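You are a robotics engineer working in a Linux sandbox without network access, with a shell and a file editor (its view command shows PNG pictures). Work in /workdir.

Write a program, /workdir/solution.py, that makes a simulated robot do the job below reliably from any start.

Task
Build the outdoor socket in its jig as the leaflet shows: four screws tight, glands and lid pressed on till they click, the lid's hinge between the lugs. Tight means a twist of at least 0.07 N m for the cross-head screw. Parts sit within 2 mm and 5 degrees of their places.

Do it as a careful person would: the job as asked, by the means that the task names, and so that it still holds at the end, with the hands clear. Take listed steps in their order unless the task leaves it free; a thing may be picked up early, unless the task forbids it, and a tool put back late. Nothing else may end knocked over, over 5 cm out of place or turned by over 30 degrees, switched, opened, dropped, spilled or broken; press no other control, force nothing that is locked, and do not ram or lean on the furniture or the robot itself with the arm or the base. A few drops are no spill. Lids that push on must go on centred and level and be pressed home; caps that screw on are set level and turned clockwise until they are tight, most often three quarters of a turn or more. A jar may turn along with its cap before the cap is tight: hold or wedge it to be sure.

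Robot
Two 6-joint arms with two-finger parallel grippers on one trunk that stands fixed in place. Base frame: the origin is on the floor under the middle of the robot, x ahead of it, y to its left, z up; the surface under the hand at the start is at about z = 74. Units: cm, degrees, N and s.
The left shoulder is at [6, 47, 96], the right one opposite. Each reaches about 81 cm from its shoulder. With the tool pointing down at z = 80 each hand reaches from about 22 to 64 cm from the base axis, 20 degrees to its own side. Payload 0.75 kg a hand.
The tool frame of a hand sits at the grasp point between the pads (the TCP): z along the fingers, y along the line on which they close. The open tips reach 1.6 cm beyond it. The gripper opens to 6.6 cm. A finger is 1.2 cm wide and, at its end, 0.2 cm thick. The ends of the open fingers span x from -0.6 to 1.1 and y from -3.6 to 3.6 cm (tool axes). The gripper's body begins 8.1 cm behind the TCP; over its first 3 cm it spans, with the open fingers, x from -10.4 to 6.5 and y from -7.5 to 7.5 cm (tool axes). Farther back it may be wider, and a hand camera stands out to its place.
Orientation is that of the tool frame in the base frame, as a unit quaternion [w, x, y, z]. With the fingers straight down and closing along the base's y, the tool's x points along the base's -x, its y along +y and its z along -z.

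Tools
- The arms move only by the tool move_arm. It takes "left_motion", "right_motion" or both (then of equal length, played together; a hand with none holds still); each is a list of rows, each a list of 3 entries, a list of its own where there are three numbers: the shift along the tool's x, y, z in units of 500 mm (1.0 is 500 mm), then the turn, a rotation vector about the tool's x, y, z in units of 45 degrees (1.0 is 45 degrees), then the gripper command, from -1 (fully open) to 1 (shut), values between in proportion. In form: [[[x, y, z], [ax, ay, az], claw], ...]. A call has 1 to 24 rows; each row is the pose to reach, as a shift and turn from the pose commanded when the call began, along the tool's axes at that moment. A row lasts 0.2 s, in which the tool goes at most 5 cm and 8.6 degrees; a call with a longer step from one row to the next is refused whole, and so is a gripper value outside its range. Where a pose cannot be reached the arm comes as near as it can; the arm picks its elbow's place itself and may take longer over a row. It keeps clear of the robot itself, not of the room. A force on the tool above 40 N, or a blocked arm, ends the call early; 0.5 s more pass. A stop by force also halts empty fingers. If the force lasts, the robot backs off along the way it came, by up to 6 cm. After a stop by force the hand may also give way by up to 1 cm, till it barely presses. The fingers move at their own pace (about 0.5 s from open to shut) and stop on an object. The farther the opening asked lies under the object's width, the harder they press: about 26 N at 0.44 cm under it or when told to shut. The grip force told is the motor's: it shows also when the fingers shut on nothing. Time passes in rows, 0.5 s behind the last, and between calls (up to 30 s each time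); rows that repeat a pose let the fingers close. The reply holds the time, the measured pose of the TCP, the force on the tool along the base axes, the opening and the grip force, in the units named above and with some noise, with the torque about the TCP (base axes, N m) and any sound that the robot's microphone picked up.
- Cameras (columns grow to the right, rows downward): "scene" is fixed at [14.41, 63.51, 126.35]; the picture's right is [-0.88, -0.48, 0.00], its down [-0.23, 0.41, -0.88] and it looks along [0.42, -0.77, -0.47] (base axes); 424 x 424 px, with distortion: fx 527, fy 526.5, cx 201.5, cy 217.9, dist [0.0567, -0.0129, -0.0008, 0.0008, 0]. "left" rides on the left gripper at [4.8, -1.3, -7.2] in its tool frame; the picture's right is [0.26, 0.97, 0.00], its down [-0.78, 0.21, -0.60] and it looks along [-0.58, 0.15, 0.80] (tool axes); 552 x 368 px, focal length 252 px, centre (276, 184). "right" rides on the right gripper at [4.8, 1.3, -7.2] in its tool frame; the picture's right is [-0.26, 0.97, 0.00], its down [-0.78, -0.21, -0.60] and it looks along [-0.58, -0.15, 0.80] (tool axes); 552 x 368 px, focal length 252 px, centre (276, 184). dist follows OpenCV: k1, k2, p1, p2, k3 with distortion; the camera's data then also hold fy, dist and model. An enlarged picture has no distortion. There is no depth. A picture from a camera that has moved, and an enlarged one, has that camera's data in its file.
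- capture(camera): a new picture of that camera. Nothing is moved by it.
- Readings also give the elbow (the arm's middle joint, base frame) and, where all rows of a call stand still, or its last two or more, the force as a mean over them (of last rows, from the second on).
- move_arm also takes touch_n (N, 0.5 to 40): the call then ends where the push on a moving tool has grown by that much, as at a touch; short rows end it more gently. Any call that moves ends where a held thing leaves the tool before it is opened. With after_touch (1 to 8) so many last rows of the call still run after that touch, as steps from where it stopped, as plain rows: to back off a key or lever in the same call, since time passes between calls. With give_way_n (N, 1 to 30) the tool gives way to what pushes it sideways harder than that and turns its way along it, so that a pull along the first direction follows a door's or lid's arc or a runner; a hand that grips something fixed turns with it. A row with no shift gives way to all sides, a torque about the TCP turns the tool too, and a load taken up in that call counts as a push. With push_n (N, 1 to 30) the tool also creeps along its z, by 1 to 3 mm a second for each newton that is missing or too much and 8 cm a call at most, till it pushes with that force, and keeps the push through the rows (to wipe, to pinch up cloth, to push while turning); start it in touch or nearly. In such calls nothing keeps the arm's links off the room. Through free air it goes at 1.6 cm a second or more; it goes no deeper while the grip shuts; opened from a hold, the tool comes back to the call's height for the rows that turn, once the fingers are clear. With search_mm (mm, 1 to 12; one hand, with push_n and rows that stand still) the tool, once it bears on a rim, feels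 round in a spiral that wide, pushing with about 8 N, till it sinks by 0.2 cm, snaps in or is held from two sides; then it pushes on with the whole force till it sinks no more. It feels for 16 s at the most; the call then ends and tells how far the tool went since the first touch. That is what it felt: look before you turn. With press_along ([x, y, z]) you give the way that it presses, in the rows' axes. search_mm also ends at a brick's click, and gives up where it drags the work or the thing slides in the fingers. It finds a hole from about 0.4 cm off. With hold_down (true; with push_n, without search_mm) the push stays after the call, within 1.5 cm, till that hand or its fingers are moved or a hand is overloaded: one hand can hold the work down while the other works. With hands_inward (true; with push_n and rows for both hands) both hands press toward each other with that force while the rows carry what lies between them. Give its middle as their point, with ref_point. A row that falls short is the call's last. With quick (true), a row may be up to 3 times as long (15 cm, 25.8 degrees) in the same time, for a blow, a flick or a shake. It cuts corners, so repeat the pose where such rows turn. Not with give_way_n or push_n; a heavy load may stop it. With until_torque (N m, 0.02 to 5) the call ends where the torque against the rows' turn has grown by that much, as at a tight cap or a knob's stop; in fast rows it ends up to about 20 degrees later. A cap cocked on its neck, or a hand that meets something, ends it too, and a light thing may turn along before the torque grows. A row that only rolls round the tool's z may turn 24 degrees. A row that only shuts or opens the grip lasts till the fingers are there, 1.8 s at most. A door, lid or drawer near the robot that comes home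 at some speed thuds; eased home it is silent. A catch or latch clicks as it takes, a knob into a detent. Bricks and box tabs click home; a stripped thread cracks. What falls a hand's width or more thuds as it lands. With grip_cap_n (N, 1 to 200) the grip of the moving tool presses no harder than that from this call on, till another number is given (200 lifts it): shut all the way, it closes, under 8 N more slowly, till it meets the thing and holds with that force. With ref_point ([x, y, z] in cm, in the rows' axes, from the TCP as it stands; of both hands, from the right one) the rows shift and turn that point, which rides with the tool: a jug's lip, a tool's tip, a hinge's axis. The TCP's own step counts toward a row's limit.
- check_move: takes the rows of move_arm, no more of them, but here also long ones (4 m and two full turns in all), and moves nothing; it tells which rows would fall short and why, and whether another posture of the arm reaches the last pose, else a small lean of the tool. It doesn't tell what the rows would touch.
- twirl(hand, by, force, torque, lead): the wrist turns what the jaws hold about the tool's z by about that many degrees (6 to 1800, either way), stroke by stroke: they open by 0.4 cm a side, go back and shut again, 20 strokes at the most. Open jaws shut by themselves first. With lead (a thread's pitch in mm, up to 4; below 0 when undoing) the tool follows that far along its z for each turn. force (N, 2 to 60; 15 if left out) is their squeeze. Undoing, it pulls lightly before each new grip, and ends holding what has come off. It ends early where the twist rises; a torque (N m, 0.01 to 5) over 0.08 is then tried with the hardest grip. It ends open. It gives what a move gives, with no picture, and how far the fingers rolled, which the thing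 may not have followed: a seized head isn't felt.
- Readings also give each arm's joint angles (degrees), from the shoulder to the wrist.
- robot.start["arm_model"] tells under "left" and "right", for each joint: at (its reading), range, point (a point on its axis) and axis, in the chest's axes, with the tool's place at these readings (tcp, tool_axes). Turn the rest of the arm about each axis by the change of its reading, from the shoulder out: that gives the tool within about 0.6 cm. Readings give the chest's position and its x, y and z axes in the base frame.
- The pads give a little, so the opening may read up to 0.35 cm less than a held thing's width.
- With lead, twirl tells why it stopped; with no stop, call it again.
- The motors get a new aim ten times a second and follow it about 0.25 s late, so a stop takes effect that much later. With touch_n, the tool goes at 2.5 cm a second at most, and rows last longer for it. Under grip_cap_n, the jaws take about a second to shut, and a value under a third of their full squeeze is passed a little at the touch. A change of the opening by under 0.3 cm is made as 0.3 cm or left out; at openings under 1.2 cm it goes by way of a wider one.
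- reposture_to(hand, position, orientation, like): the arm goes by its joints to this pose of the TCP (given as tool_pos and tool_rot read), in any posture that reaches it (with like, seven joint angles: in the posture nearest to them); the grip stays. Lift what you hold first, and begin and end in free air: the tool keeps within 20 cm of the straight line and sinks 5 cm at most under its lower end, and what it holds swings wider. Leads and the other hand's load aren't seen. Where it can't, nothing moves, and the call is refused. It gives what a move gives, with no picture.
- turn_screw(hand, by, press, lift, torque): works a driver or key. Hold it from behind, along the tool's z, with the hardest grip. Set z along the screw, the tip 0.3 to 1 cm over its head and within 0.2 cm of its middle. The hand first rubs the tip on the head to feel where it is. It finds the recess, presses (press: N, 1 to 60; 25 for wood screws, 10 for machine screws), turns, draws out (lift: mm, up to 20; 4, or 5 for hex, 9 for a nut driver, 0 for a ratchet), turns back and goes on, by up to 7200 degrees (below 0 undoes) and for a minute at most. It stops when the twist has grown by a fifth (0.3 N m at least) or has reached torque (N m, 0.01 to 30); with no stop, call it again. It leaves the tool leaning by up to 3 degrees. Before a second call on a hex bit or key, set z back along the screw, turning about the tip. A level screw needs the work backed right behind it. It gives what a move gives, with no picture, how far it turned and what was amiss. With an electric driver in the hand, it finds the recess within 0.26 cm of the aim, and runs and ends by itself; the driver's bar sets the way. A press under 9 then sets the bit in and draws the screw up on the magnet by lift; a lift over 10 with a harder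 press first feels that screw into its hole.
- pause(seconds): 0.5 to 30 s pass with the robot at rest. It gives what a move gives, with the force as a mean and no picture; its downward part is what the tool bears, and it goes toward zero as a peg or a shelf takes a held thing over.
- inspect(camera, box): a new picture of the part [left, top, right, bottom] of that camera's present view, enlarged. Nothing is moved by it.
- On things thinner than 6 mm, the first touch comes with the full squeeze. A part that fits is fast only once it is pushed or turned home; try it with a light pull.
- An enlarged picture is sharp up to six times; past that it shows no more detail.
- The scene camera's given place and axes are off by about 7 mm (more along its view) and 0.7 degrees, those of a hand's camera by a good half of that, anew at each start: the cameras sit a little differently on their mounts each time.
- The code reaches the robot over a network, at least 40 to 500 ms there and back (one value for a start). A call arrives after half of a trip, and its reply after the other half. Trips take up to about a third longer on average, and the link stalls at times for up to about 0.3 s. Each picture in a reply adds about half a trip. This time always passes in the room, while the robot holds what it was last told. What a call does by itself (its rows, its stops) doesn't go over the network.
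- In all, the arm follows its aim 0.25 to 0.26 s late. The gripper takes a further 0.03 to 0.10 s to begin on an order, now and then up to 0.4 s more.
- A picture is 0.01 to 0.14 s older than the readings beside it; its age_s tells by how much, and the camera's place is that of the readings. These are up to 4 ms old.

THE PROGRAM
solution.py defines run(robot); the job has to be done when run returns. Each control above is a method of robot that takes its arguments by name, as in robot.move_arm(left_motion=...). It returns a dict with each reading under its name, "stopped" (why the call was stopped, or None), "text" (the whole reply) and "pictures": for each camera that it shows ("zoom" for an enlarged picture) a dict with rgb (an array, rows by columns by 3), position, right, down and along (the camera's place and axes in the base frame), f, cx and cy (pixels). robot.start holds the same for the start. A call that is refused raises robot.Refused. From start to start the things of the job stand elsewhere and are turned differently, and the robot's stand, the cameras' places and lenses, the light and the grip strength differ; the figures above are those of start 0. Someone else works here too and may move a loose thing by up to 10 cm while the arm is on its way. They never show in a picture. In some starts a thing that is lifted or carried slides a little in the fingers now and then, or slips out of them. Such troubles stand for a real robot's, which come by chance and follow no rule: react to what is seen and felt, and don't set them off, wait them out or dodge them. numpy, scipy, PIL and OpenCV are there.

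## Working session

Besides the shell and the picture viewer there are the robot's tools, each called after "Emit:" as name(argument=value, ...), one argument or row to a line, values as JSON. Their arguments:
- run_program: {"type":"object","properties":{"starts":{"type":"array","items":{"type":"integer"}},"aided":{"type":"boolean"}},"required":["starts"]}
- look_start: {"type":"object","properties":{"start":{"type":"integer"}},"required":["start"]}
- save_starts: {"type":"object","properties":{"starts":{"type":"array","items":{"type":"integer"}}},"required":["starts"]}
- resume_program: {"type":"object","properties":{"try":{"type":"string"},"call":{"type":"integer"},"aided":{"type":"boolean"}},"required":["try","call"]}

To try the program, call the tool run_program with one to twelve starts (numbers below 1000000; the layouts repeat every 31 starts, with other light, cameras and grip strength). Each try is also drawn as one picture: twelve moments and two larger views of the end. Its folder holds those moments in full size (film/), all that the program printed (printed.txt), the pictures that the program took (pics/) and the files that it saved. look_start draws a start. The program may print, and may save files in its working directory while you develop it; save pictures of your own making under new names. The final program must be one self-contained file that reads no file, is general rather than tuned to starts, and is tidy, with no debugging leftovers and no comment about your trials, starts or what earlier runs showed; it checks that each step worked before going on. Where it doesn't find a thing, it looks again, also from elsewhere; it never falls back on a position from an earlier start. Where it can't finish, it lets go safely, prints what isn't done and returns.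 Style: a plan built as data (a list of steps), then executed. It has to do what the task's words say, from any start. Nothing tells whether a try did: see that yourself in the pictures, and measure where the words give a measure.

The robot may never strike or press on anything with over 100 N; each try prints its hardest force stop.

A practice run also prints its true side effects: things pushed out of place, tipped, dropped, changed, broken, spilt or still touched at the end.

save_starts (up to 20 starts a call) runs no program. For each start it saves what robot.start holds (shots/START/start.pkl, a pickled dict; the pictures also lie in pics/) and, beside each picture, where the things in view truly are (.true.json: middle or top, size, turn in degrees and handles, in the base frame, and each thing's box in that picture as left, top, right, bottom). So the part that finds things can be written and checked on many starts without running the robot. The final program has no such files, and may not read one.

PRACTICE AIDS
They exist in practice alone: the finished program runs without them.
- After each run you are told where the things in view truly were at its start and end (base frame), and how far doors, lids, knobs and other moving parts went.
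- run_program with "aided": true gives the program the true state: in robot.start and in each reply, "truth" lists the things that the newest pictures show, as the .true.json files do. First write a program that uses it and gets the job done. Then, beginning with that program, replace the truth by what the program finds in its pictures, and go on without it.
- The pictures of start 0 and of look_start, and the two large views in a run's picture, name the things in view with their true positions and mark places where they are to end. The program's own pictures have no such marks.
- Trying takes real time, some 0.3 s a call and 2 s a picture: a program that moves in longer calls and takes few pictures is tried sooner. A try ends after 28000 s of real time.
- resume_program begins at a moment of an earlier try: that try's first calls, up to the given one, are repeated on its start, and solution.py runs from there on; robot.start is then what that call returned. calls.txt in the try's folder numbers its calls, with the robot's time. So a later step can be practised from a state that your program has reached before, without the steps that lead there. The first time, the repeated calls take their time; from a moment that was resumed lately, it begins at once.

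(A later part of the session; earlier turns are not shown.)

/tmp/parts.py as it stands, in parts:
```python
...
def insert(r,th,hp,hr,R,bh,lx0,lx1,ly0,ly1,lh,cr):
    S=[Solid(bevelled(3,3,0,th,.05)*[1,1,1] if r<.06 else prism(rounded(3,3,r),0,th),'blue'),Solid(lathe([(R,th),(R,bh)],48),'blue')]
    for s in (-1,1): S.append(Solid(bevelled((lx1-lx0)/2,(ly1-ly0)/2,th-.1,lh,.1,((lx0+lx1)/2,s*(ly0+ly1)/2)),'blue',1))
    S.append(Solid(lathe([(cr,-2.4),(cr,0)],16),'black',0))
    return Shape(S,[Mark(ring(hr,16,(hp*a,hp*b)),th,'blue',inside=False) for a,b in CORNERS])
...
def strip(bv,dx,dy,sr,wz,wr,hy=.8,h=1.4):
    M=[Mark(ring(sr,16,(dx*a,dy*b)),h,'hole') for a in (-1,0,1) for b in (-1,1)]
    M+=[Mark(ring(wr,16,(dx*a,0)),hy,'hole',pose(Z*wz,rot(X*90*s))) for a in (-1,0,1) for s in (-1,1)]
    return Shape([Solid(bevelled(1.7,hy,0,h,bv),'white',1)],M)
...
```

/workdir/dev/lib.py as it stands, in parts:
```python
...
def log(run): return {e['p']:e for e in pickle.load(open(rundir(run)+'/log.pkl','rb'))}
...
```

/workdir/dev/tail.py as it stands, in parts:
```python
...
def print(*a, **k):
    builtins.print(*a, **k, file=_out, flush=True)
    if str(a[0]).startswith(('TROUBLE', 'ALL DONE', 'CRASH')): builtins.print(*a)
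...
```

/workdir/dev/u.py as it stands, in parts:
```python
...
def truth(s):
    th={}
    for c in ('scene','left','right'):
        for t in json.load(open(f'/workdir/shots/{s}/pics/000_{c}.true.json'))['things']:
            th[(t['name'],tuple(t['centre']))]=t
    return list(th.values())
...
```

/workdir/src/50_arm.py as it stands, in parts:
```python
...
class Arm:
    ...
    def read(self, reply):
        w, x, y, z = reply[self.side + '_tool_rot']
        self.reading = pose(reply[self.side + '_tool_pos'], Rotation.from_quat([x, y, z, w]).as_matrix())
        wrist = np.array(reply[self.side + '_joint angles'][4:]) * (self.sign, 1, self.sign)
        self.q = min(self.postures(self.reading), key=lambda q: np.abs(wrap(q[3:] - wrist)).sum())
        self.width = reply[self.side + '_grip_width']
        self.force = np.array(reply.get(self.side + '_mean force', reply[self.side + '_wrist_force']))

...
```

```bash
cd /workdir; cat dev/tail.py dev/full.py dev/mk.py dev/lib.py dev/v.py dev/t_plan.py dev/t_why.py dev/ed.py
```

```text
# ================================================================ DEV
import pickle, base64, zlib
np.set_printoptions(suppress=True, linewidth=200, precision=2)
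import builtins
_out = open('dev.txt', 'w')
def print(*a, **k):
    builtins.print(*a, **k, file=_out, flush=True)
    if str(a[0]).startswith(('TROUBLE', 'ALL DONE', 'CRASH')): builtins.print(*a)
class Counted:
    def __init__(s, robot, n=0):
        s._r, s.n, s.pics, s.truth, s.clock = robot, n, 0, None, 0
        s.start = robot.start
    def __getattr__(s, k):
        f = getattr(s._r, k)
        if k == 'Refused': return f
        def g(**a):
            s.n += 1
            r = f(**a)
            if k == 'inspect': s.pics += 1
            s.truth = r.get('truth', s.truth); s.clock = r.get('clock', s.clock)
            if k == 'check_move' and 'short' in r['text']: print('  [%d] CHECK' % s.n, r['text'][:400])
            if 'out of reach' in r['text']: print('  [%d] SHORT' % s.n, [l for l in r['text'].split('\n') if 'out of reach' in l])
            if r.get('stopped'): print('  [%d] STOPPED' % s.n, r['stopped'])
            for l in r['text'].split('\n'):
                if any(w in l.lower() for w in ('sound', 'snap', 'click', 'thud', 'crack', 'heard', 'microphone')): print('  [%d] ' % s.n, l[:200])
            return r
        return g
LOG = []
_match = Eyes.match
def _m(self, arm, pic, thing, guesses, reach, prior):
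    fit = _match(self, arm, pic, thing, guesses, reach, prior)
    if pic.f > arm.lens.f * 1.001 or len(guesses) < 4:
        W = arm.T @ arm.camera @ fit.T; g = min(guesses, key=lambda g: norm(rotvec(inv(g) @ W)))
        print('  [%d p%d] %s sees %s %.2f n%d reach %.1f d' % (self.robot.n, self.robot.pics, arm.side[0], thing.name, fit.score, fit.count, reach), (W - g)[:3, 3], rotvec(W @ inv(g)).round(1))
        names = {id(t.shape): t.name for t in self.things}
        LOG.append(dict(n=self.robot.n, p=self.robot.pics, side=arm.side, name=thing.name, holds=[(h.name, T) for h, T in thing.holds], T=fit.T, score=fit.score, guesses=guesses, reach=reach, prior=prior,
                        others=[(names.get(id(s), round(arm.width, 2)), T) for s, T in self.around(arm, thing, guesses[0])],
                        cam=arm.T @ arm.camera, camera=arm.camera, q=arm.q, truth=self.robot.truth, shift=arm.shift.copy(), tilt=arm.tilt))
    return fit
Eyes.match = _m
def traced(cls, name, show):
    f = getattr(cls, name)
    def g(self, *a, **k):
        r = f(self, *a, **k); print('[%d] %s' % (self.robot.n, name), show(self, r, *a, **k)); return r
    setattr(cls, name, g)
traced(Hands, 'plan', lambda s, r, p: (p.name, r[0].side, r[1].lean, apply(r[1].T, TIP), 'F' if r[1].flipped else 'n', r[2][:2, 3], round(yaw_of(r[2])), (r[2] @ r[1].T)[:3, 2], r[3]))
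traced(Hands, 'pick', lambda s, r, arm, p, g: (r, arm.width, None if not r else untwist(g.T @ arm.grip)))
traced(Arm, 'jaws', lambda s, r, o, *a: (o, s.width))
traced(Arm, 'settle', lambda s, r, T, *a, **k: (s.off(T), rotvec(s.T @ inv(T))))
SET = []
_follow = Arm.follow
def _f(self, path, learn=0.6, rest=1, **o):
    sag, q0 = self.sag.copy(), self.q
    r = _follow(self, path, learn, rest, **o)
    if learn != 0.6: SET.append(dict(n=self.robot.n, side=self.side, path=path[-5:], q0=q0, q=self.q, sag=sag, way=self.way, off=self.off(self.tool(path[-1])), held=self.held and self.held.name))
    return r
Arm.follow = _f
def dump(b):
    idx = lambda t: None if t is None else b.things.index(t)
    return dict(n=b.robot.n, pics=b.robot.pics, start={k: v for k, v in b.robot.start.items()},
                arms=[{k: (idx(v) if k == 'held' else v) for k, v in a.__dict__.items() if k not in ('robot', 'lens')} for a in b.arms],
                things=[dict({k: v for k, v in t.__dict__.items() if k in ('T', 'fixed', 'height', 'done')}, holds=[(idx(h), T) for h, T in t.holds]) for t in b.things],
                extra=getattr(b, 'extra', None), at_block=getattr(b, 'at_block', None))
def mark(b, name):
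    d = dump(b); st = d['start'] = {k: v for k, v in d['start'].items() if k != 'truth'}
    st['pictures'] = {k: {kk: (vv[:1, :1] * 0 if kk == 'rgb' else vv) for kk, vv in v.items()} for k, v in st['pictures'].items()}
    pickle.dump(d, open('at_%s.pkl' % name, 'wb')); print('MARK', name, 'call', b.robot.n, 'clock', b.robot.clock)
def begin(cls, robot, state):
    if state is None:
        b = cls(Counted(robot)); b.extra = None; return b
    d = pickle.loads(zlib.decompress(base64.b64decode(state)))
    r = Counted(robot, d['n']); r.start = d['start']
    for v in r.start['pictures'].values(): v['rgb'] = np.zeros((368, 552, 3), np.uint8)
    b = cls(r); b.extra = d['extra']; b.at_block = d.get('at_block')
    for a, s in zip(b.arms, d['arms']):
        a.__dict__.update(s); a.held = None if s['held'] is None else b.things[s['held']]
    for t, s in zip(b.things, d['things']):
        t.__dict__.update(s); t.hold([(b.things[i], T) for i, T in s['holds']])
    return b
def tru(b, name):
    for t in b.robot.truth or []:
        if name in t['name']: print('  TRUTH', t['name'], t['centre'], 'yaw', wrap(t.get('yaw', 0) + 90), 'tilt', t.get('tilt'))
def run(robot):
    b = begin(Job, robot, STATE)
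    try: experiment(b)
    except Trouble as e: print('TROUBLE', e)
    except Exception:
        import traceback; print('CRASH', traceback.format_exc()[-700:])
    finally:
        pickle.dump(LOG, open('log.pkl', 'wb')); pickle.dump(SET, open('set.pkl', 'wb')); mark(b, 'end'); print(('.' * 99 + '\n') * 0, end='')
def again(f, *a, n=3):
    for k in range(n):
        try: return f(*a)
        except Slipped as e: print('SLIP', e)
    raise Trouble('slips')
def near_truth(b, name, p):
    c=[t for t in b.robot.truth or [] if name in t['name']]
    if c:
        t=min(c,key=lambda x:norm(np.subtract(x['centre'][:2],p[:2]))); print('  TRUTH', t['name'], t.get('pivot',t['centre']), 'yaw', t.get('yaw',t.get('now')), 'tilt', t.get('tilt'), t.get('foot_top_z','')); return t
def experiment(b):
    import time,traceback
    for k,(task,step,*args) in enumerate(PLAN):
        if k<(b.extra or 0): continue
        b.extra=k; mark(b,'s%d'%k); print('STEP',k,task); t0=time.process_time()
        for attempt in range(3):
            try: step(b,*args); break
            except (Trouble,b.robot.Refused) as e: print('TROUBLE in',k,task,':',e)
        else: return
        print('CPU %.0f'%(time.process_time()-t0))
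    print('ALL DONE')
# usage: mk.py experiment.py [RUN_START mark]
import sys,glob,base64,zlib,pickle
s=''.join(open(f).read() for f in sorted(glob.glob('/workdir/src/[1-8]*.py')))+open('/workdir/dev/tail.py').read()+open(sys.argv[1]).read()
st=None
if len(sys.argv)>2:
    f=glob.glob('/workdir/runs/%s*/at_%s.pkl'%(sys.argv[2],sys.argv[3]))[0]; raw=open(f,'rb').read(); st=base64.b64encode(zlib.compress(raw)).decode(); print(f,'call',pickle.loads(raw)['n'])
open('/workdir/solution.py','w').write(s+'\nSTATE=%r\n'%st)
compile(open('/workdir/solution.py').read(),'s','exec')
import glob,sys
sys.path.insert(0,'/workdir/dev')
from u import save,mont,load,truth
import pickle,json,time
import os
for _f in sorted(glob.glob('/workdir/src/*.py')):
    if os.path.basename(_f)<os.environ.get('UPTO','89'): exec(compile(open(_f).read(),_f,'exec'))
np.set_printoptions(suppress=True,linewidth=200,precision=3)
def picfile(run,i):
    f=glob.glob(f'/workdir/runs/{run:03d}_*/pics/{i:03d}_*.png')[0]
    d=json.load(open(f[:-3]+'json')); d['rgb']=cv2.imread(f)[...,::-1].copy(); return Picture(d)
def draw(pic,items,k=2,crop=True,gain=1.0):
    im=cv2.resize(np.clip(pic.rgb*float(gain),0,255).astype(np.uint8),None,fx=k,fy=k,interpolation=cv2.INTER_CUBIC); us=[]
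    for i,(sh,T) in enumerate(items):
        o=Outline(pic,sh,T,[x for j,x in enumerate(items) if j!=i],3.0)
        if not len(o.P): continue
        u,n,off,w=o.search(pic,T,3); g=(w*np.exp(-.5*(off/1.)**2)).max(1)
        if i==0: us=u
        for p,q,sg in zip(u,g,o.signed):
            c=((0,255,0) if sg else (0,255,255)) if q>.3 else ((255,0,0) if sg else (255,0,255))
            x,y=np.round((p+.5)*k-.5).astype(int); im[max(y,0):y+2,max(x,0):x+2]=c
    if crop and len(us):
        a=np.maximum((us.min(0)-15)*k,0).astype(int); b=((us.max(0)+15)*k).astype(int); im=im[a[1]:b[1],a[0]:b[0]]
    return im
def tune(make,par,free,obs,iters=6,widths=(3,1.5,1),step=0.01,verbose=True,prior=None):
    "obs: list of [pic,T,others]; refines poses and the shape's parameters together"
    for it in range(iters):
        wd=widths[min(it*len(widths)//iters,len(widths)-1)]
        sh=make(**par); H=np.eye(len(free))/0.3**2; b=np.zeros(len(free))
        shp=[make(**{**par,k:par[k]+step}) for k in free]; sc=[]
        from scipy.spatial import cKDTree
        for ob in obs:
            pic=ob[0]; f=refine(pic,sh,ob[1],ob[2],widths=(wd,),prior=prior); ob[1]=T=f.T; sc.append(f.score)
            o=Outline(pic,sh,T,ob[2],2.0); u,n,off,w=o.search(pic,T,int(2.5*wd+2))
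            near=w*np.exp(-.5*(off/wd)**2); tot=near.sum(1); r=(near*off).sum(1)/np.maximum(tot,1e-9); W=tot/(tot+.25)
            J=o.slopes(pic,T,np.zeros(3)); K=[]
            for s2 in shp:
                o2=Outline(pic,s2,T,ob[2],2.0); u2,n2=o2.project(pic,T)
                dd,ii=cKDTree(np.c_[u2,n2*6]).query(np.c_[u,n*6])
                K.append(np.where(dd<2.5,np.sum((u2[ii]-u)*unit(n+n2[ii]),1)/step,0))
            K=np.array(K).T; A=(J.T*W)@J+(np.eye(6)*1e-3 if prior is None else prior); B=(J.T*W)@K; Ai=inv(A)
            H+=(K.T*W)@K-B.T@Ai@B; b+=(K.T*W)@r-B.T@Ai@((J.T*W)@r)
        d=np.linalg.solve(H,b)
        for k,x in zip(free,d): par[k]+=float(np.clip(x,-.15,.15))
    if verbose: print({k:round(v,3) for k,v in par.items()},'\n sd',np.sqrt(np.diag(inv(H))),'\n scores',np.round(sc,2))
    return par
def rectify(pic,T,o,a,b,ra,rb,ppc=40,gain=1.,grid=1.):
    "plane o+a*s+b*t in the frame T (camera frame); s to the right, t upward"
    s=np.arange(ra[0],ra[1],1/ppc); t=np.arange(rb[1],rb[0],-1/ppc); S,Tt=np.meshgrid(s,t)
    u=pic.pixels(apply(T,np.array(o)+S[...,None]*np.array(a)+Tt[...,None]*np.array(b))).astype(np.float32)
    im=np.clip(cv2.remap(pic.rgb,u[...,0],u[...,1],cv2.INTER_CUBIC)*float(gain),0,255).astype(np.uint8)
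    for x in np.arange(np.ceil(ra[0]/grid)*grid,ra[1],grid):
        i=int(round((x-ra[0])*ppc)); im[::4,min(i,im.shape[1]-1)]=(255,0,0) if abs(x)<1e-6 else (0,255,0); cv2.putText(im,f'{x:g}',(i+1,10),0,.35,(255,255,0))
    for y in np.arange(np.ceil(rb[0]/grid)*grid,rb[1],grid):
        j=int(round((rb[1]-y)*ppc)); im[min(j,im.shape[0]-1),::4]=(255,0,0) if abs(y)<1e-6 else (0,255,0); cv2.putText(im,f'{y:g}',(0,j-1),0,.35,(255,255,0))
    return im
def rundir(run): return glob.glob(f'/workdir/runs/{run}*')[0]
def zoom(run,p):
    f=[f for f in sorted(glob.glob(rundir(run)+'/pics/*_zoom.png'),key=lambda f:int(f.split('/')[-1].split('_')[0])) if '/000_' not in f]
    n=pickle.load(open(rundir(run)+'/at_end.pkl','rb')).get('pics') or max(log(run))
    f=f[len(f)-n+p-1]
    d=json.load(open(f[:-3]+'json')); d['rgb']=cv2.imread(f)[...,::-1].copy(); return Picture(d)
SH={'jig':'JIG','stand':'STAND','electric driver':'DRIVER','box':'BOX','insert':'INSERT','lid':'LID','gasket':'GASKET','terminal strip':'STRIP','right gland':'GLAND','left gland':'GLAND','tool block':'BLOCK','gasket rest':'REST'}
def shape_of(n): return make_fingers(n) if not isinstance(n,str) else SCREW if 'screw' in n else globals()[SH[n]]
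def log(run): return {e['p']:e for e in pickle.load(open(rundir(run)+'/log.pkl','rb'))}
def ob(run,p):
    e=log(run)[p]; return [zoom(run,p),e['T'],[(shape_of(n),T) for n,T in e['others']]]
class Rb: pass
def bench(run,markname='end',cls=None):
    d=pickle.load(open(rundir(run)+'/at_%s.pkl'%markname,'rb')); r=Rb(); r.start=d['start']; r.n=0
    for v in r.start['pictures'].values(): v['rgb']=np.zeros((368,552,3),np.uint8)
    b=(cls or Job)(r)
    for a,s in zip(b.arms,d['arms']):
        a.__dict__.update(s); a.held=None if s['held'] is None else b.things[s['held']]
    for t,s in zip(b.things,d['things']):
        t.__dict__.update(s); t.hold([(b.things[i],T) for i,T in s['holds']])
    return b
def stand_at(b,e):
    arm=getattr(b,e['side']); arm.shift,arm.tilt,arm.q,arm.camera=e['shift'].copy(),e['tilt'],e['q'],e['camera']
    T=e['cam']@inv(e['camera']); arm.reading=pose(T[:3,3]-arm.shift,arm.tilt.T@T[:3,:3]); return arm

def look_of(e):
    sh=shape_of(e['name']); H=e.get('holds',[])
    return Shape(sh.solids+[s.moved(T) for n,T in H for s in shape_of(n).solids],sh.marks+[s.moved(T) for n,T in H for s in shape_of(n).marks])
def why(b,part,poses,seated,arms=None,show=25):
    rows=[]
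    for arm in arms or b.arms:
      for T in poses:
        for g in part.grips:
            drop,lift,op=(g.drop,part.lift,g.loose) if seated else (0,3.,g.opening)
            q=arm.solve(T@pose(Z*drop)@g.T,np.array([0,0,0,0,60,0]),spare=2)
            if q is None: continue
            ab=arm.solve(T@pose(Z*lift)@g.T,q,spare=2)
            B=b.balls(arm,q,op,False); gaps={t.name:round(float(b.room(B,[t],False)),2) for t in b.placed(part)}; gaps['table']=round(float(b.room(B,[],False)),2)
            k=min(gaps,key=gaps.get)
            if gaps[k]>=gaps['table']: k='table/back'
            rows.append((min(gaps.values()),arm.side[0],g.lean,'F' if g.flipped else 'n',(T@g.T)[:3,2].round(2),(T@g.T)[:3,1].round(2),k,q.round(0),None if ab is None else round(np.abs(ab-q).max())))
    for r in sorted(rows,key=lambda r:-r[0])[:show]: print(*r)
# usage: v.py RUN ncol scale p.. (suffix r = raw)
import sys; sys.path.insert(0,'/workdir/dev')
from lib import *
run=sys.argv[1]; L=log(run); ims=[]; k=float(sys.argv[3])
for a in sys.argv[4:]:
    p=int(a.rstrip('r')); pic=zoom(run,p)
    if a.endswith('r') or p not in L: im=pic.rgb.copy()
    else:
        o=ob(run,p); sh=look_of(L[p])
        im=pic.rgb.copy(); O=Outline(pic,sh,o[1],o[2],4.0)
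        if len(O.P):
            u,n,off,w=O.search(pic,o[1],3); g=(w*np.exp(-.5*(off/1.2)**2)).max(1)
            for q,v,sg in zip(u,g,O.signed):
                x,y=np.round(q).astype(int); im[max(y,0):y+2,max(x,0):x+2]=((0,255,0) if sg else (0,255,255)) if v>.3 else ((255,0,0) if sg else (255,0,255))
    if k!=1: im=cv2.resize(im,None,fx=k,fy=k,interpolation=cv2.INTER_AREA if k<1 else cv2.INTER_CUBIC)
    cv2.putText(im,a,(2,12),0,.45,(255,255,0),1); ims.append(im)
save('/tmp/a.png',mont(ims,int(sys.argv[2])))
import sys; sys.path.insert(0,'/workdir/dev')
from lib import *
class Rb: pass
N={'stand':'screw stand','electric driver':'electric cross screwdriver','box':'large socket box','insert':'large socket insert','lid':'large socket lid','gasket':'large gasket','terminal strip':'terminal strip'}
def world(s,jig):
    rb=Rb(); rb.start=load(s); b=Hands(rb); tr={t['name']:t for t in truth(s)}
    b.jig.T=flat(*jig,PLATE); b.jig.fixed=True
    for t in b.things[1:8]:
        x=tr[N[t.name]]; t.put(flat(*x['centre'][:2],t.height,x['yaw']+90))
    return b
if __name__=='__main__':
  J={s:(50.4,-5) for s in range(31)}; J.update({3:(55.4,-10),8:(55.4,-10),9:(50.4,-15),15:(50.4,-15),30:(50.4,-15),11:(50.4,-10),25:(55.4,-5),28:(55.4,-5)})
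  for s in map(int,sys.argv[1:]):
    b=world(s,J[s]); print('start',s,J[s])
    for p in (b.box,b.strip,*b.glands,b.gasket,b.insert,b.lid):
        out='  %-15s'%p.name
        for k in range(4):
            t0=time.time()
            try: arm,g,goal,last=b.plan(p)
            except Trouble as e: out+=str(e); break
            z=(goal@g.T)[:3,2]
            out+=' | %s L%d%s a%.1f d%.1f ->(%.0f %.0f) z%s %.1fs'%(arm.side[0],g.lean,'F' if g.flipped else 'n',norm(apply(g.T,TIP)[:2]),g.drop,*goal[:2,3],z.round(1),time.time()-t0)
            p.T=goal
            for th in b.things: th.hold([h for h in th.holds if th is not p and h[0] is not p])
            if last: break
        p.T=b.jig.T@p.seat
        print(out,flush=True)
import sys; sys.path.insert(0,'/workdir/dev')
from t_plan import *
def upto(s,J,n):
    b=world(s,J)
    for p in (b.box,b.strip,*b.glands,b.gasket,b.insert,b.lid)[:n]:
        p.T=b.jig.T@p.seat
        for th in b.things: th.hold([h for h in th.holds if th is not p and h[0] is not p])
    return b
if __name__=='__main__':
  b=upto(0,(50.4,-5),5); why(b,b.insert,[b.insert.T],False,show=12)
  print(); b=upto(8,(55.4,-10),3); p=b.glands[1]; why(b,p,p.alike(b.jig.T@p.seat),True,show=12)
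  print(); b=upto(15,(50.4,-15),2); p=b.glands[0]; why(b,p,p.alike(b.jig.T@p.seat),True,show=12); print(b.stand.T[:3,3],b.driver.T[:3,3])
def sub(f,a,b,n=1):
    f='/workdir/src/'+f if '/' not in f else f
    s=open(f).read(); assert a in s,(f,a); open(f,'w').write(s.replace(a,b,n))
```

```bash
cd /workdir; ls runs | tail -6; ls runs/049_start21 | head -40; grep -n "STEP\|TROUBLE\|CPU" runs/049_start21/dev.txt; sed -n '/STEP 7/,$p' runs/049_start21/dev.txt | cut -c1-170 | head -120
```

```text
047_start18
048_start18
049_start1
049_start17
049_start21
049_start26
at_end.pkl
at_s0.pkl
at_s1.pkl
at_s2.pkl
at_s3.pkl
at_s4.pkl
at_s5.pkl
at_s6.pkl
at_s7.pkl
calls.txt
dev.txt
film
film.png
log.pkl
pics
printed.txt
set.pkl
solution.py
2:STEP 0 find the jig, the parts and the driver
18:CPU 12
20:STEP 1 set the box into the jig
60:CPU 2
62:STEP 2 lay the terminal strip into its pocket
134:CPU 11
136:STEP 3 press in the right gland
170:CPU 5
172:STEP 4 press in the left gland
262:CPU 25
264:STEP 5 lay the gasket on the box
312:CPU 5
314:STEP 6 set the insert on the gasket
355:CPU 4
357:STEP 7 stand screw 1 in its hole
413:TROUBLE in 7 stand screw 1 in its hole : the screw 1 does not sit right
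414:TROUBLE in 7 stand screw 1 in its hole : no grip will do for the screw 1
415:TROUBLE in 7 stand screw 1 in its hole : no grip will do for the screw 1
STEP 7 stand screw 1 in its hole
[535] plan ('screw 1', 'left', 44, array([-0. , -0. , -0.4]), 'n', array([52.96, -2.86]), 7, array([ 0.09, -0.69, -0.72]), True)
[536] jaws (2.0, 1.98)
  [540 p172] l sees stand 0.86 n278 reach 3.5 d [1.05 0.65 0.  ] [ 1.3  0.5 -0.8]
  [541 p173] l sees screw 1 0.73 n131 reach 0.5 d [-0.   -0.04  0.03] [ 0.1 -0.1  0.2]
  [543 p174] l sees screw 1 0.76 n107 reach 0.9 d [-0.08 -0.1  -0.01] [-0.3 -0.6 -0. ]
  [545 p175] l sees screw 1 0.75 n110 reach 0.8 d [ 0.02 -0.04 -0.02] [-0.4 -0.6  0. ]
[547] settle (array([-0.09, -0.02, -0.08]), array([ 0.06, -0.52, -0.19]))
[549] jaws (0, 0.8)
  [551 p176] l sees screw 1 0.88 n217 reach 0.3 d [-0.03  0.03  0.03] [ 0.6 -8.9  0.1]
[551] pick (True, 0.8, array([-0.02,  0.03,  0.11, -2.21, -8.07,  0.38]))
  [555 p177] l sees jig 0.83 n801 reach 2.7 d [ 0.45 -0.52  0.84] [-1.5 -1.1 -0.1]
  [558 p178] l sees screw 1 0.84 n220 reach 0.2 d [-0.   -0.02 -0.02] [ 0.5 -0.   0. ]
  [559 p179] l sees jig 0.82 n731 reach 0.5 d [ 0.04  0.05 -0.05] [0.1 0.2 0. ]
  line up [-0.22 -0.46  1.56] [ 0.  -0.2  0.2]
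[565] settle (array([-0.1 ,  0.04, -0.12]), array([ 0.25,  0.19, -0.07]))
  [566 p180] l sees screw 1 0.86 n224 reach 0.2 d [0.   0.01 0.03] [1.1 2.4 0. ]
  [567 p181] l sees jig 0.72 n833 reach 0.2 d [0.04 0.02 0.03] [-0.   0.2  0.2]
  line up [-0.23  0.06 -0.12] [ 1.4  2.4 -0.2]
[573] settle (array([0.17, 0.02, 0.41]), array([-0.15, -0.09,  0.12]))
  [574 p182] l sees screw 1 0.89 n164 reach 0.2 d [0.   0.02 0.01] [0.3 0.7 0. ]
  [575 p183] l sees jig 0.75 n735 reach 0.4 d [ 0.08  0.03 -0.  ] [-0.  -0.   0.1]
  line up [0.08 0.   0.42] [0.2 0.7 0. ]
[581] settle (array([-0.01,  0.14, -0.23]), array([-0.06,  0.18, -0.11]))
  [582 p184] l sees screw 1 0.93 n169 reach 0.2 d [ 0.01 -0.01 -0.  ] [-0.2  0.4  0. ]
  [583 p185] l sees jig 0.73 n745 reach 0.2 d [ 0.02  0.   -0.04] [0.1 0.1 0.1]
  line up [-0.03  0.13 -0.2 ] [-0.3  0.5 -0.2]
[587] settle (array([ 0.  ,  0.04, -0.08]), array([ 0.21, -0.05, -0.03]))
  [588 p186] l sees screw 1 0.93 n166 reach 0.2 d [-0. -0.  0.] [0.1 0.1 0. ]
  [589 p187] l sees jig 0.72 n750 reach 0.2 d [ 0.   -0.    0.01] [-0. -0.  0.]
  line up [-0.    0.04 -0.09] [ 0.3  0.1 -0.1]
   feel left 1.11 short 1.17 [0.04 0.04 1.17] [ 0.2 -0.4 -0.1]
   feel left 0.86 short 1.14 [0.07 0.   1.14] [-0.7  0.4  1.3]
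   feel left 0.61 short 1.13 [ 0.09 -0.03  1.13] [-2.8  2.1  3.9]
  [594 p188] l sees screw 1 0.98 n142 reach 0.2 d [-0.    0.04  0.03] [0.2 0.5 0. ]
  [595 p189] l sees jig 0.71 n771 reach 0.2 d [-0.03 -0.   -0.03] [-0.  0. -0.]
  line up [-0.12  0.19 -0.08] [0.7 1.1 0. ]
[601] settle (array([-0.01,  0.04, -0.27]), array([0.13, 0.18, 0.05]))
  [602 p190] l sees screw 1 0.98 n131 reach 0.2 d [0. 0. 0.] [ 0.2  0.1 -0. ]
  [603 p191] l sees jig 0.71 n718 reach 0.2 d [ 0.02  0.02 -0.01] [0.1 0.  0. ]
  line up [-0.04  0.04 -0.26] [ 0.2  0.3 -0. ]
[608] settle (array([ 0.02,  0.04, -0.15]), array([0.17, 0.14, 0.04]))
  [609 p192] l sees screw 1 0.99 n117 reach 0.2 d [0. 0. 0.] [ 0.1  0.3 -0. ]
  [610 p193] l sees jig 0.70 n730 reach 0.1 d [0.01 0.   0.02] [-0.  -0.  -0.1]
  line up [-0.01  0.05 -0.17] [0.3 0.4 0.1]
   feel left 1.03 short 1.21 [ 0.08 -0.03  1.21] [ 2.1 -1.4 -0. ]
   feel left 0.78 short 1.08 [ 0.07 -0.04  1.08] [ 1.8 -2.   0.9]
   feel left 0.53 short 0.70 [-0.    0.04  0.7 ] [ 1.3 -1.6  0.5]
   feel left 0.28 short 0.60 [0.01 0.03 0.6 ] [ 1.7 -1.4  0.4]
   feel left 0.03 short 0.23 [0.01 0.02 0.23] [ 0.9 -1.4  0.5]
   feel left -0.22 short 0.16 [0.03 0.01 0.16] [ 1.  -0.6  1.7]
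[617] jaws (1.4, 1.41)
[619] jaws (6.6, 6.59)
  [620 p194] l sees jig 0.76 n560 reach 0.3 d [-0.05 -0.02 -0.01] [-0.5 -0.1 -0. ]
  [621 p195] l sees screw 1 0.63 n110 reach 0.6 d [-0.01 -0.1  -0.02] [10.1 -0.4 -0.2]
  misfit screw 1 [-0.03 -0.09 -0.02  9.94 -1.69 -0.16]
TROUBLE in 7 stand screw 1 in its hole : the screw 1 does not sit right
TROUBLE in 7 stand screw 1 in its hole : no grip will do for the screw 1
TROUBLE in 7 stand screw 1 in its hole : no grip will do for the screw 1
MARK end call 621 clock 1007.8
```

```bash
cd /workdir; export OMP_NUM_THREADS=1 OPENBLAS_NUM_THREADS=1; python3 dev/v.py 049_start21 3 1 172 176 193 194 195 195r; python3 - <<'E'
import sys; sys.path.insert(0,'dev')
from lib import *
L=log('049_start21')
last=None
for p,e in L.items():
    for t in e['truth'] or []:
        if 'stand' in t['name']:
            c=(t['centre'],t['yaw'])
            if c!=last: print(p,e['n'],e['name'],c); last=c
print([ (t['name'],t['centre'],t.get('tilt')) for t in L[195]['truth'] if 'screw' in t['name']])
E
```

```text
2 6 jig ([35.2, -23.1, 74.6], -66.0)
82 225 right gland ([35.0, -23.2, 74.6], -67.0)
94 281 stand ([36.0, -25.1, 74.6], -70.0)
100 299 left gland ([36.2, -25.0, 74.6], -71.0)
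176 551 screw 1 ([36.0, -24.8, 74.6], -71.0)
[('cross-head screw', [52.7, -2.6, 80.8], 0), ('cross-head screw', [33.3, -23.8, 75.2], 0), ('cross-head screw', [34.5, -27.2, 75.2], 0), ('cross-head screw', [35.6, -30.5, 75.2], 0), ('electric cross screwdriver', [58.4, -20.4, 89.9], 0), ('electric cross screwdriver shaft', [58.5, -20.3, 79.5], None), ('cross screwdriver', [58.9, -28.7, 84.1], 1)]
```

View /tmp/a.png

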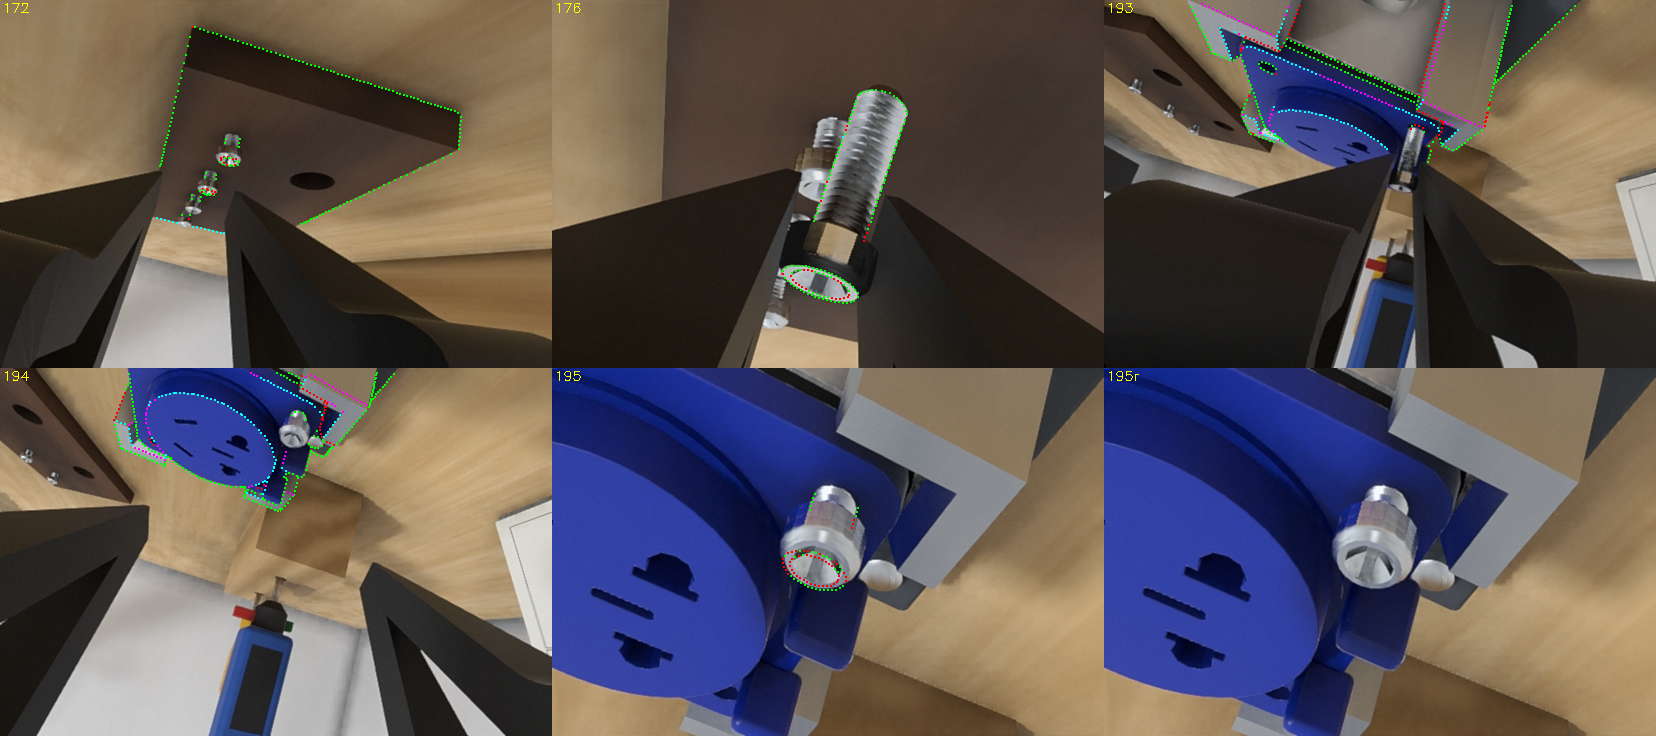

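```bash
cd /workdir; sed -n '/STEP 3/,/STEP 5/p' runs/049_start21/dev.txt | cut -c1-170 | grep -v "feel left\|line up\|sees jig"; sed -n '220,236p' runs/049_start21/calls.txt | cut -c1-200
```

```text
STEP 3 press in the right gland
[211] plan ('right gland', 'right', 44, array([0.  , 0.13, 0.72]), 'n', array([50.67, -8.15]), -135, array([ 0.49,  0.72, -0.49]), True)
[212] jaws (3.0, 2.99)
  [216 p79] r sees stand 0.78 n388 reach 3.5 d [0.47 0.73 0.21] [ 1.7 -0.6  0.8]
  [217 p80] r sees right gland 0.89 n210 reach 0.5 d [ 0.05 -0.25  0.22] [ 0.1  0.  -3.1]
  [219 p81] r sees right gland 0.86 n167 reach 0.6 d [ 0.02  0.03 -0.03] [-0.3  0.1 -0. ]
[221] settle (array([-0.14,  0.06, -0.  ]), array([-0.1 ,  0.07, -0.27]))
[223] jaws (0, 2.18)
  [225 p82] r sees right gland 0.74 n288 reach 0.3 d [-0.05  0.13 -0.01] [ 3.8 -0.9 -1.5]
[225] pick (True, 2.18, array([ 0.02,  0.02, -0.01,  2.87, -2.77, -1.21]))
  [232 p84] r sees right gland 0.77 n295 reach 0.2 d [-0. -0.  0.] [-0.9  0.3 -0.9]
[239] settle (array([0.02, 0.01, 0.08]), array([-0.  , -0.05,  0.01]))
  [240 p86] r sees right gland 0.71 n295 reach 0.2 d [ 0.01  0.   -0.  ] [-0.5  0.3 -0.5]
[242] settle (array([-0.02,  0.02, -0.02]), array([-0.22, -0.08,  0.  ]))
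  [243 p88] r sees right gland 0.71 n294 reach 0.2 d [0. 0. 0.] [-0.2  0.2 -0.5]
   press 10 [-0.1   0.09  0.01] [ -3.6 -13.5   1.3]
  [253]  heard: snap
   press 14 [-0.17  0.17  0.07] [ -4.1 -20.1   1.9]
[255] jaws (2.63, 2.66)
[257] jaws (6.6, 6.53)
CPU 5
MARK s4 call 257 clock 388.2
STEP 4 press in the left gland
[257] plan ('left gland', 'left', 51, array([ 0.02, -0.13,  0.84]), 'n', array([50.67, -2.15]), 173, array([ 0.  , -0.63, -0.78]), True)
[258] jaws (3.0, 3.09)
  [265 p90] l sees stand 0.81 n381 reach 3.2 d [0.9  0.39 0.33] [-4.9  4.9  0.5]
  [266 p91] l sees left gland 0.92 n208 reach 0.5 d [-0.24  0.24  0.2 ] [-0.1  0.   2.1]
  [268 p92] l sees left gland 0.86 n110 reach 1.5 d [ 0.27 -0.22  0.32] [-0.3 -0.4 -1.2]
  [270 p93] l sees left gland 0.91 n133 reach 0.4 d [ 0.   -0.03 -0.06] [ 0.1 -0.2 -0.2]
[274] settle (array([-0.  ,  0.08, -0.02]), array([-0.06,  0.14,  0.05]))
[275] jaws (0, 0.0)
[276] jaws (3.0, 3.01)
[277] pick (False, 3.01, None)
[277] plan ('left gland', 'left', 44, array([ 0.03, -0.13,  0.72]), 'n', array([50.67, -2.15]), 165, array([-0.  , -0.72, -0.69]), True)
[278] jaws (3.0, 3.01)
  [281 p94] l sees stand 0.78 n404 reach 1.9 d [ 0.84 -2.14 -0.31] [ 0.   0.6 -3.7]
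  [282 p95] l sees left gland 0.90 n210 reach 0.5 d [-0.16  0.19  0.24] [ 0.2 -0.1  1.2]
[282] pick (False, 3.01, None)
[282] plan ('left gland', 'right', 30, array([0.05, 0.12, 0.6 ]), 'n', array([29., -3.]), 23, array([-0.  ,  0.5 , -0.87]), False)
[283] jaws (3.0, 2.96)
  [289 p96] r sees stand 0.90 n319 reach 3.3 d [-1.39 -1.06 -0.34] [ 0.6  0.7 -1.2]
  [290 p97] r sees left gland 0.91 n277 reach 0.5 d [-0.01 -0.15  0.22] [ 0.2 -0.2  2.7]
  [292 p98] r sees left gland 0.89 n193 reach 0.6 d [ 0.02  0.02 -0.03] [ 0.8 -0.3 -0. ]
  [294 p99] r sees left gland 0.92 n296 reach 0.3 d [-0.01 -0.01  0.  ] [ 0.4 -0.1 -0. ]
[295] settle (array([ 0.04,  0.06, -0.07]), array([-0.05,  0.04,  0.35]))
[297] jaws (0, 2.13)
  [299 p100] r sees left gland 0.76 n282 reach 0.3 d [-0.02  0.11 -0.01] [ 3.2 -0.7 -1. ]
[299] pick (True, 2.13, array([ 0.  ,  0.05,  0.05,  2.65, -1.94, -1.44]))
  [302 p101] r sees left gland 0.53 n280 reach 0.2 d [-0.01  0.01 -0.  ] [ 0.7 -0.3 -0.1]
  [302 p101] r sees left gland 0.52 n282 reach 0.8 d [-0.01  0.01 -0.  ] [ 1.  -0.5 -1. ]
[312] jaws (3.0, 3.02)
  [314 p102] r sees left gland 0.74 n175 reach 2.7 d [ 0.   -0.28 -0.01] [ 1.9 -0.9 -0.3]
[314] plan ('left gland', 'left', 44, array([-0.13, -0.03,  0.72]), 'n', array([50.67, -2.15]), -105, array([ 0.  , -0.72, -0.69]), True)
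[315] jaws (3.0, 3.01)
  [321 p103] l sees left gland 0.75 n162 reach 3.3 d [1.44 1.   0.68] [-4.6  2.4 -3.2]
  [323 p104] l sees left gland 0.57 n291 reach 0.6 d [ 0.   -0.24 -0.09] [ 0.2 -0.2  0. ]
[323] pick (False, 3.01, None)
[323] plan ('left gland', 'left', 51, array([-0.1 , -0.08,  0.84]), 'n', array([50.67, -2.15]), -128, array([ 0.  , -0.63, -0.78]), True)
[324] jaws (3.0, 3.01)
  [327 p105] l sees left gland 0.60 n168 reach 2.4 d [ 0.68  0.21 -0.43] [ 0.3 -2.5 -0.9]
[327] pick (False, 3.01, None)
  [347 p114] l sees left gland 0.38 n129 reach 1.0 d [-0.61 -0.13  0.56] [-0.1  0.6 -0.9]
  [352 p117] r sees left gland 0.35 n123 reach 1.0 d [-2.19 -0.16  1.88] [ 1.   0.1 -0.1]
  [353 p118] r sees left gland 0.33 n140 reach 1.0 d [-4.14 -0.63  3.94] [ 0.3  0.1 -4.7]
  [360 p121] l sees left gland 0.22 n163 reach 1.0 d [ 0.49  0.8  -0.92] [-0.1 -1.   1. ]
  [365 p124] r sees left gland 0.86 n186 reach 1.0 d [-0.26 -0.42  1.23] [-2.1  0.4  1.5]
[365] plan ('left gland', 'left', 44, array([-0.12, -0.05,  0.84]), 'F', array([50.67, -2.15]), -112, array([ 0.  , -0.72, -0.69]), True)
[366] jaws (3.0, 3.01)
  [371 p125] l sees left gland 0.79 n133 reach 3.2 d [2.33 0.23 1.09] [ 0.1  0.  -2.1]
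  [373 p126] l sees left gland 0.83 n391 reach 0.3 d [ 0.04 -0.02 -0.06] [ 0.   0.1 -0.1]
[375] settle (array([ 0.  , -0.01, -0.02]), array([ 0.02,  0.01, -0.06]))
[377] jaws (0, 2.11)
  [379 p127] l sees left gland 0.50 n271 reach 0.3 d [-0.11 -0.15 -0.02] [-0.2  0.2  0.9]
  [379 p127] l sees left gland 0.50 n270 reach 0.8 d [-0.12 -0.16 -0.04] [-0.2  0.4  4.8]
[379] pick (True, 2.11, array([ 0.01,  0.  ,  0.02, -0.02, -0.  ,  0.06]))
  [386 p129] l sees left gland 0.61 n271 reach 0.2 d [-0.01 -0.04 -0.18] [0.3 1.1 0. ]
  [386 p129] l sees left gland 0.63 n275 reach 0.8 d [ 0.01 -0.07 -0.2 ] [1.6 6.8 3.7]
[393] settle (array([ 0.04, -0.02,  0.09]), array([-0.19, -0.14,  0.17]))
  [394 p131] l sees left gland 0.59 n263 reach 0.2 d [ 0.   -0.03 -0.01] [0.3 1.4 0.1]
  [394 p131] l sees left gland 0.62 n263 reach 0.8 d [ 0.02 -0.07 -0.02] [-0.6  6.1  2.8]
[396] settle (array([ 0.04, -0.  , -0.01]), array([ 0.38, -0.06, -0.05]))
  [397 p133] l sees left gland 0.65 n268 reach 0.2 d [-0.    0.01  0.  ] [-0.9  0.9  0.1]
   press 10 [-0.34 -0.66  0.32] [ 2.4  5.8 -2.5]
   press 14 [-0.35 -0.69  0.37] [ 1.7 10.8 -4.2]
   press 18 [-0.35 -0.72  0.41] [ 3.2 13.1 -4.6]
  [404]  heard: snap
   press 22 [-0.35 -0.79  0.4 ] [ 7.2 14.5 -6.3]
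[406] jaws (2.63, 2.61)
[408] jaws (6.6, 6.59)
CPU 25
MARK s5 call 408 clock 643.5
STEP 5 lay the gasket on the box
220 326.2 s move_arm
221 328.8 s move_arm
222 330.6 s move_arm
223 332.4 s move_arm
224 334.7 s move_arm
225 334.9 s inspect
226 335.4 s check_move
227 339.7 s move_arm
228 344.0 s move_arm
229 344.2 s inspect
230 344.7 s check_move
231 347.0 s move_arm
232 347.2 s inspect
233 347.6 s inspect
234 350.4 s move_arm
235 352.9 s move_arm
236 355.4 s move_arm
```

```bash
cd /workdir; export OMP_NUM_THREADS=1 OPENBLAS_NUM_THREADS=1; python3 - <<'E'
import sys; sys.path.insert(0,'dev')
from lib import *
for t in truth(21):
    if any(k in t['name'] for k in ('gland','stand','cross-head','strip')): print({k:v for k,v in t.items() if k!='box'})
import glob
for f in sorted(glob.glob('runs/04*/dev.txt')+glob.glob('runs/0[23]*/printed.txt')):
    L=open(f).read().split('\n')
    for a,b in zip(L,L[1:]):
        if 'sees stand' in a and 'gland' in b and 'sees' in b: print(f[5:16],b.strip()[:110])
E
```

```text
{'name': 'terminal strip', 'centre': [32.6, 13.7, 74.7], 'size': [3.4, 1.6, 1.4], 'yaw': 153.0, 'tilt': 0, 'foot_top_z': [74.0, 75.4]}
{'name': 'large cable gland', 'centre': [35.5, -18.9, 75.5], 'size': [2.4, 2.4, 2.3], 'yaw': 114.0, 'tilt': 0, 'foot_top_z': [74.4, 76.7]}
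{'name': 'large cable gland', 'centre': [38.4, -25.5, 75.5], 'size': [2.4, 2.4, 2.3], 'yaw': 114.0, 'tilt': 0, 'foot_top_z': [74.4, 76.7]}
{'name': 'cross-head screw', 'centre': [30.9, -19.0, 75.2], 'size': [0.9, 0.9, 2.0], 'yaw': 114.0, 'tilt': 0, 'foot_top_z': [74.2, 76.2]}
{'name': 'cross-head screw', 'centre': [32.4, -22.3, 75.2], 'size': [0.9, 0.9, 2.0], 'yaw': 114.0, 'tilt': 0, 'foot_top_z': [74.2, 76.2]}
{'name': 'cross-head screw', 'centre': [33.9, -25.6, 75.2], 'size': [0.9, 0.9, 2.0], 'yaw': 114.0, 'tilt': 0, 'foot_top_z': [74.2, 76.2]}
{'name': 'cross-head screw', 'centre': [35.3, -28.9, 75.2], 'size': [0.9, 0.9, 2.0], 'yaw': 114.0, 'tilt': 0, 'foot_top_z': [74.2, 76.2]}
{'name': 'screw stand', 'centre': [35.2, -23.1, 74.6], 'size': [17.0, 9.0, 1.3], 'yaw': -66.0, 'tilt': 0, 'foot_top_z': [74.0, 75.3]}
026_start18 [133 p2] r sees right gland 0.80 n159 reach 1.1 d [-0.04  0.13 -0.41] [ 0.1 -0.3  1.7]
026_start18 [146 p6] r sees right gland 0.78 n195 reach 1.1 d [ 0.    0.07 -0.24] [-0.1 -0.2  2.3]
028_start18 [133 p2] r sees right gland 0.94 n248 reach 1.1 d [-0.01 -0.06  0.29] [-0.   0.   0.1]
028_start18 [178 p14] r sees left gland 0.92 n203 reach 1.1 d [-0.14 -0.13  0.22] [ 0.1 -0.3 -0.1]
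049_start1/ [203 p62] r sees right gland 0.94 n332 reach 0.5 d [-0.11  0.01  0.33] [ 0.3 -0.2  0.1]
049_start1/ [215 p65] r sees right gland 0.88 n239 reach 0.5 d [ 0.11 -0.17  0.15] [ 0.6  0.4 -0.3]
049_start17 [136 p52] r sees right gland 0.94 n347 reach 0.5 d [ 0.02 -0.05  0.21] [ 0.1  0.3 -0.1]
049_start17 [176 p61] r sees left gland 0.91 n251 reach 0.5 d [-0.21  0.06  0.26] [-0.1 -0.2 -2.1]
049_start21 [217 p80] r sees right gland 0.89 n210 reach 0.5 d [ 0.05 -0.25  0.22] [ 0.1  0.  -3.1]
049_start21 [266 p91] l sees left gland 0.92 n208 reach 0.5 d [-0.24  0.24  0.2 ] [-0.1  0.   2.1]
049_start21 [282 p95] l sees left gland 0.90 n210 reach 0.5 d [-0.16  0.19  0.24] [ 0.2 -0.1  1.2]
049_start21 [290 p97] r sees left gland 0.91 n277 reach 0.5 d [-0.01 -0.15  0.22] [ 0.2 -0.2  2.7]
```

```bash
cd /workdir; export OMP_NUM_THREADS=1 OPENBLAS_NUM_THREADS=1; python3 dev/v.py 049_start21 3 1 90 91 93 82 104 127
```

```text
(no output)
```

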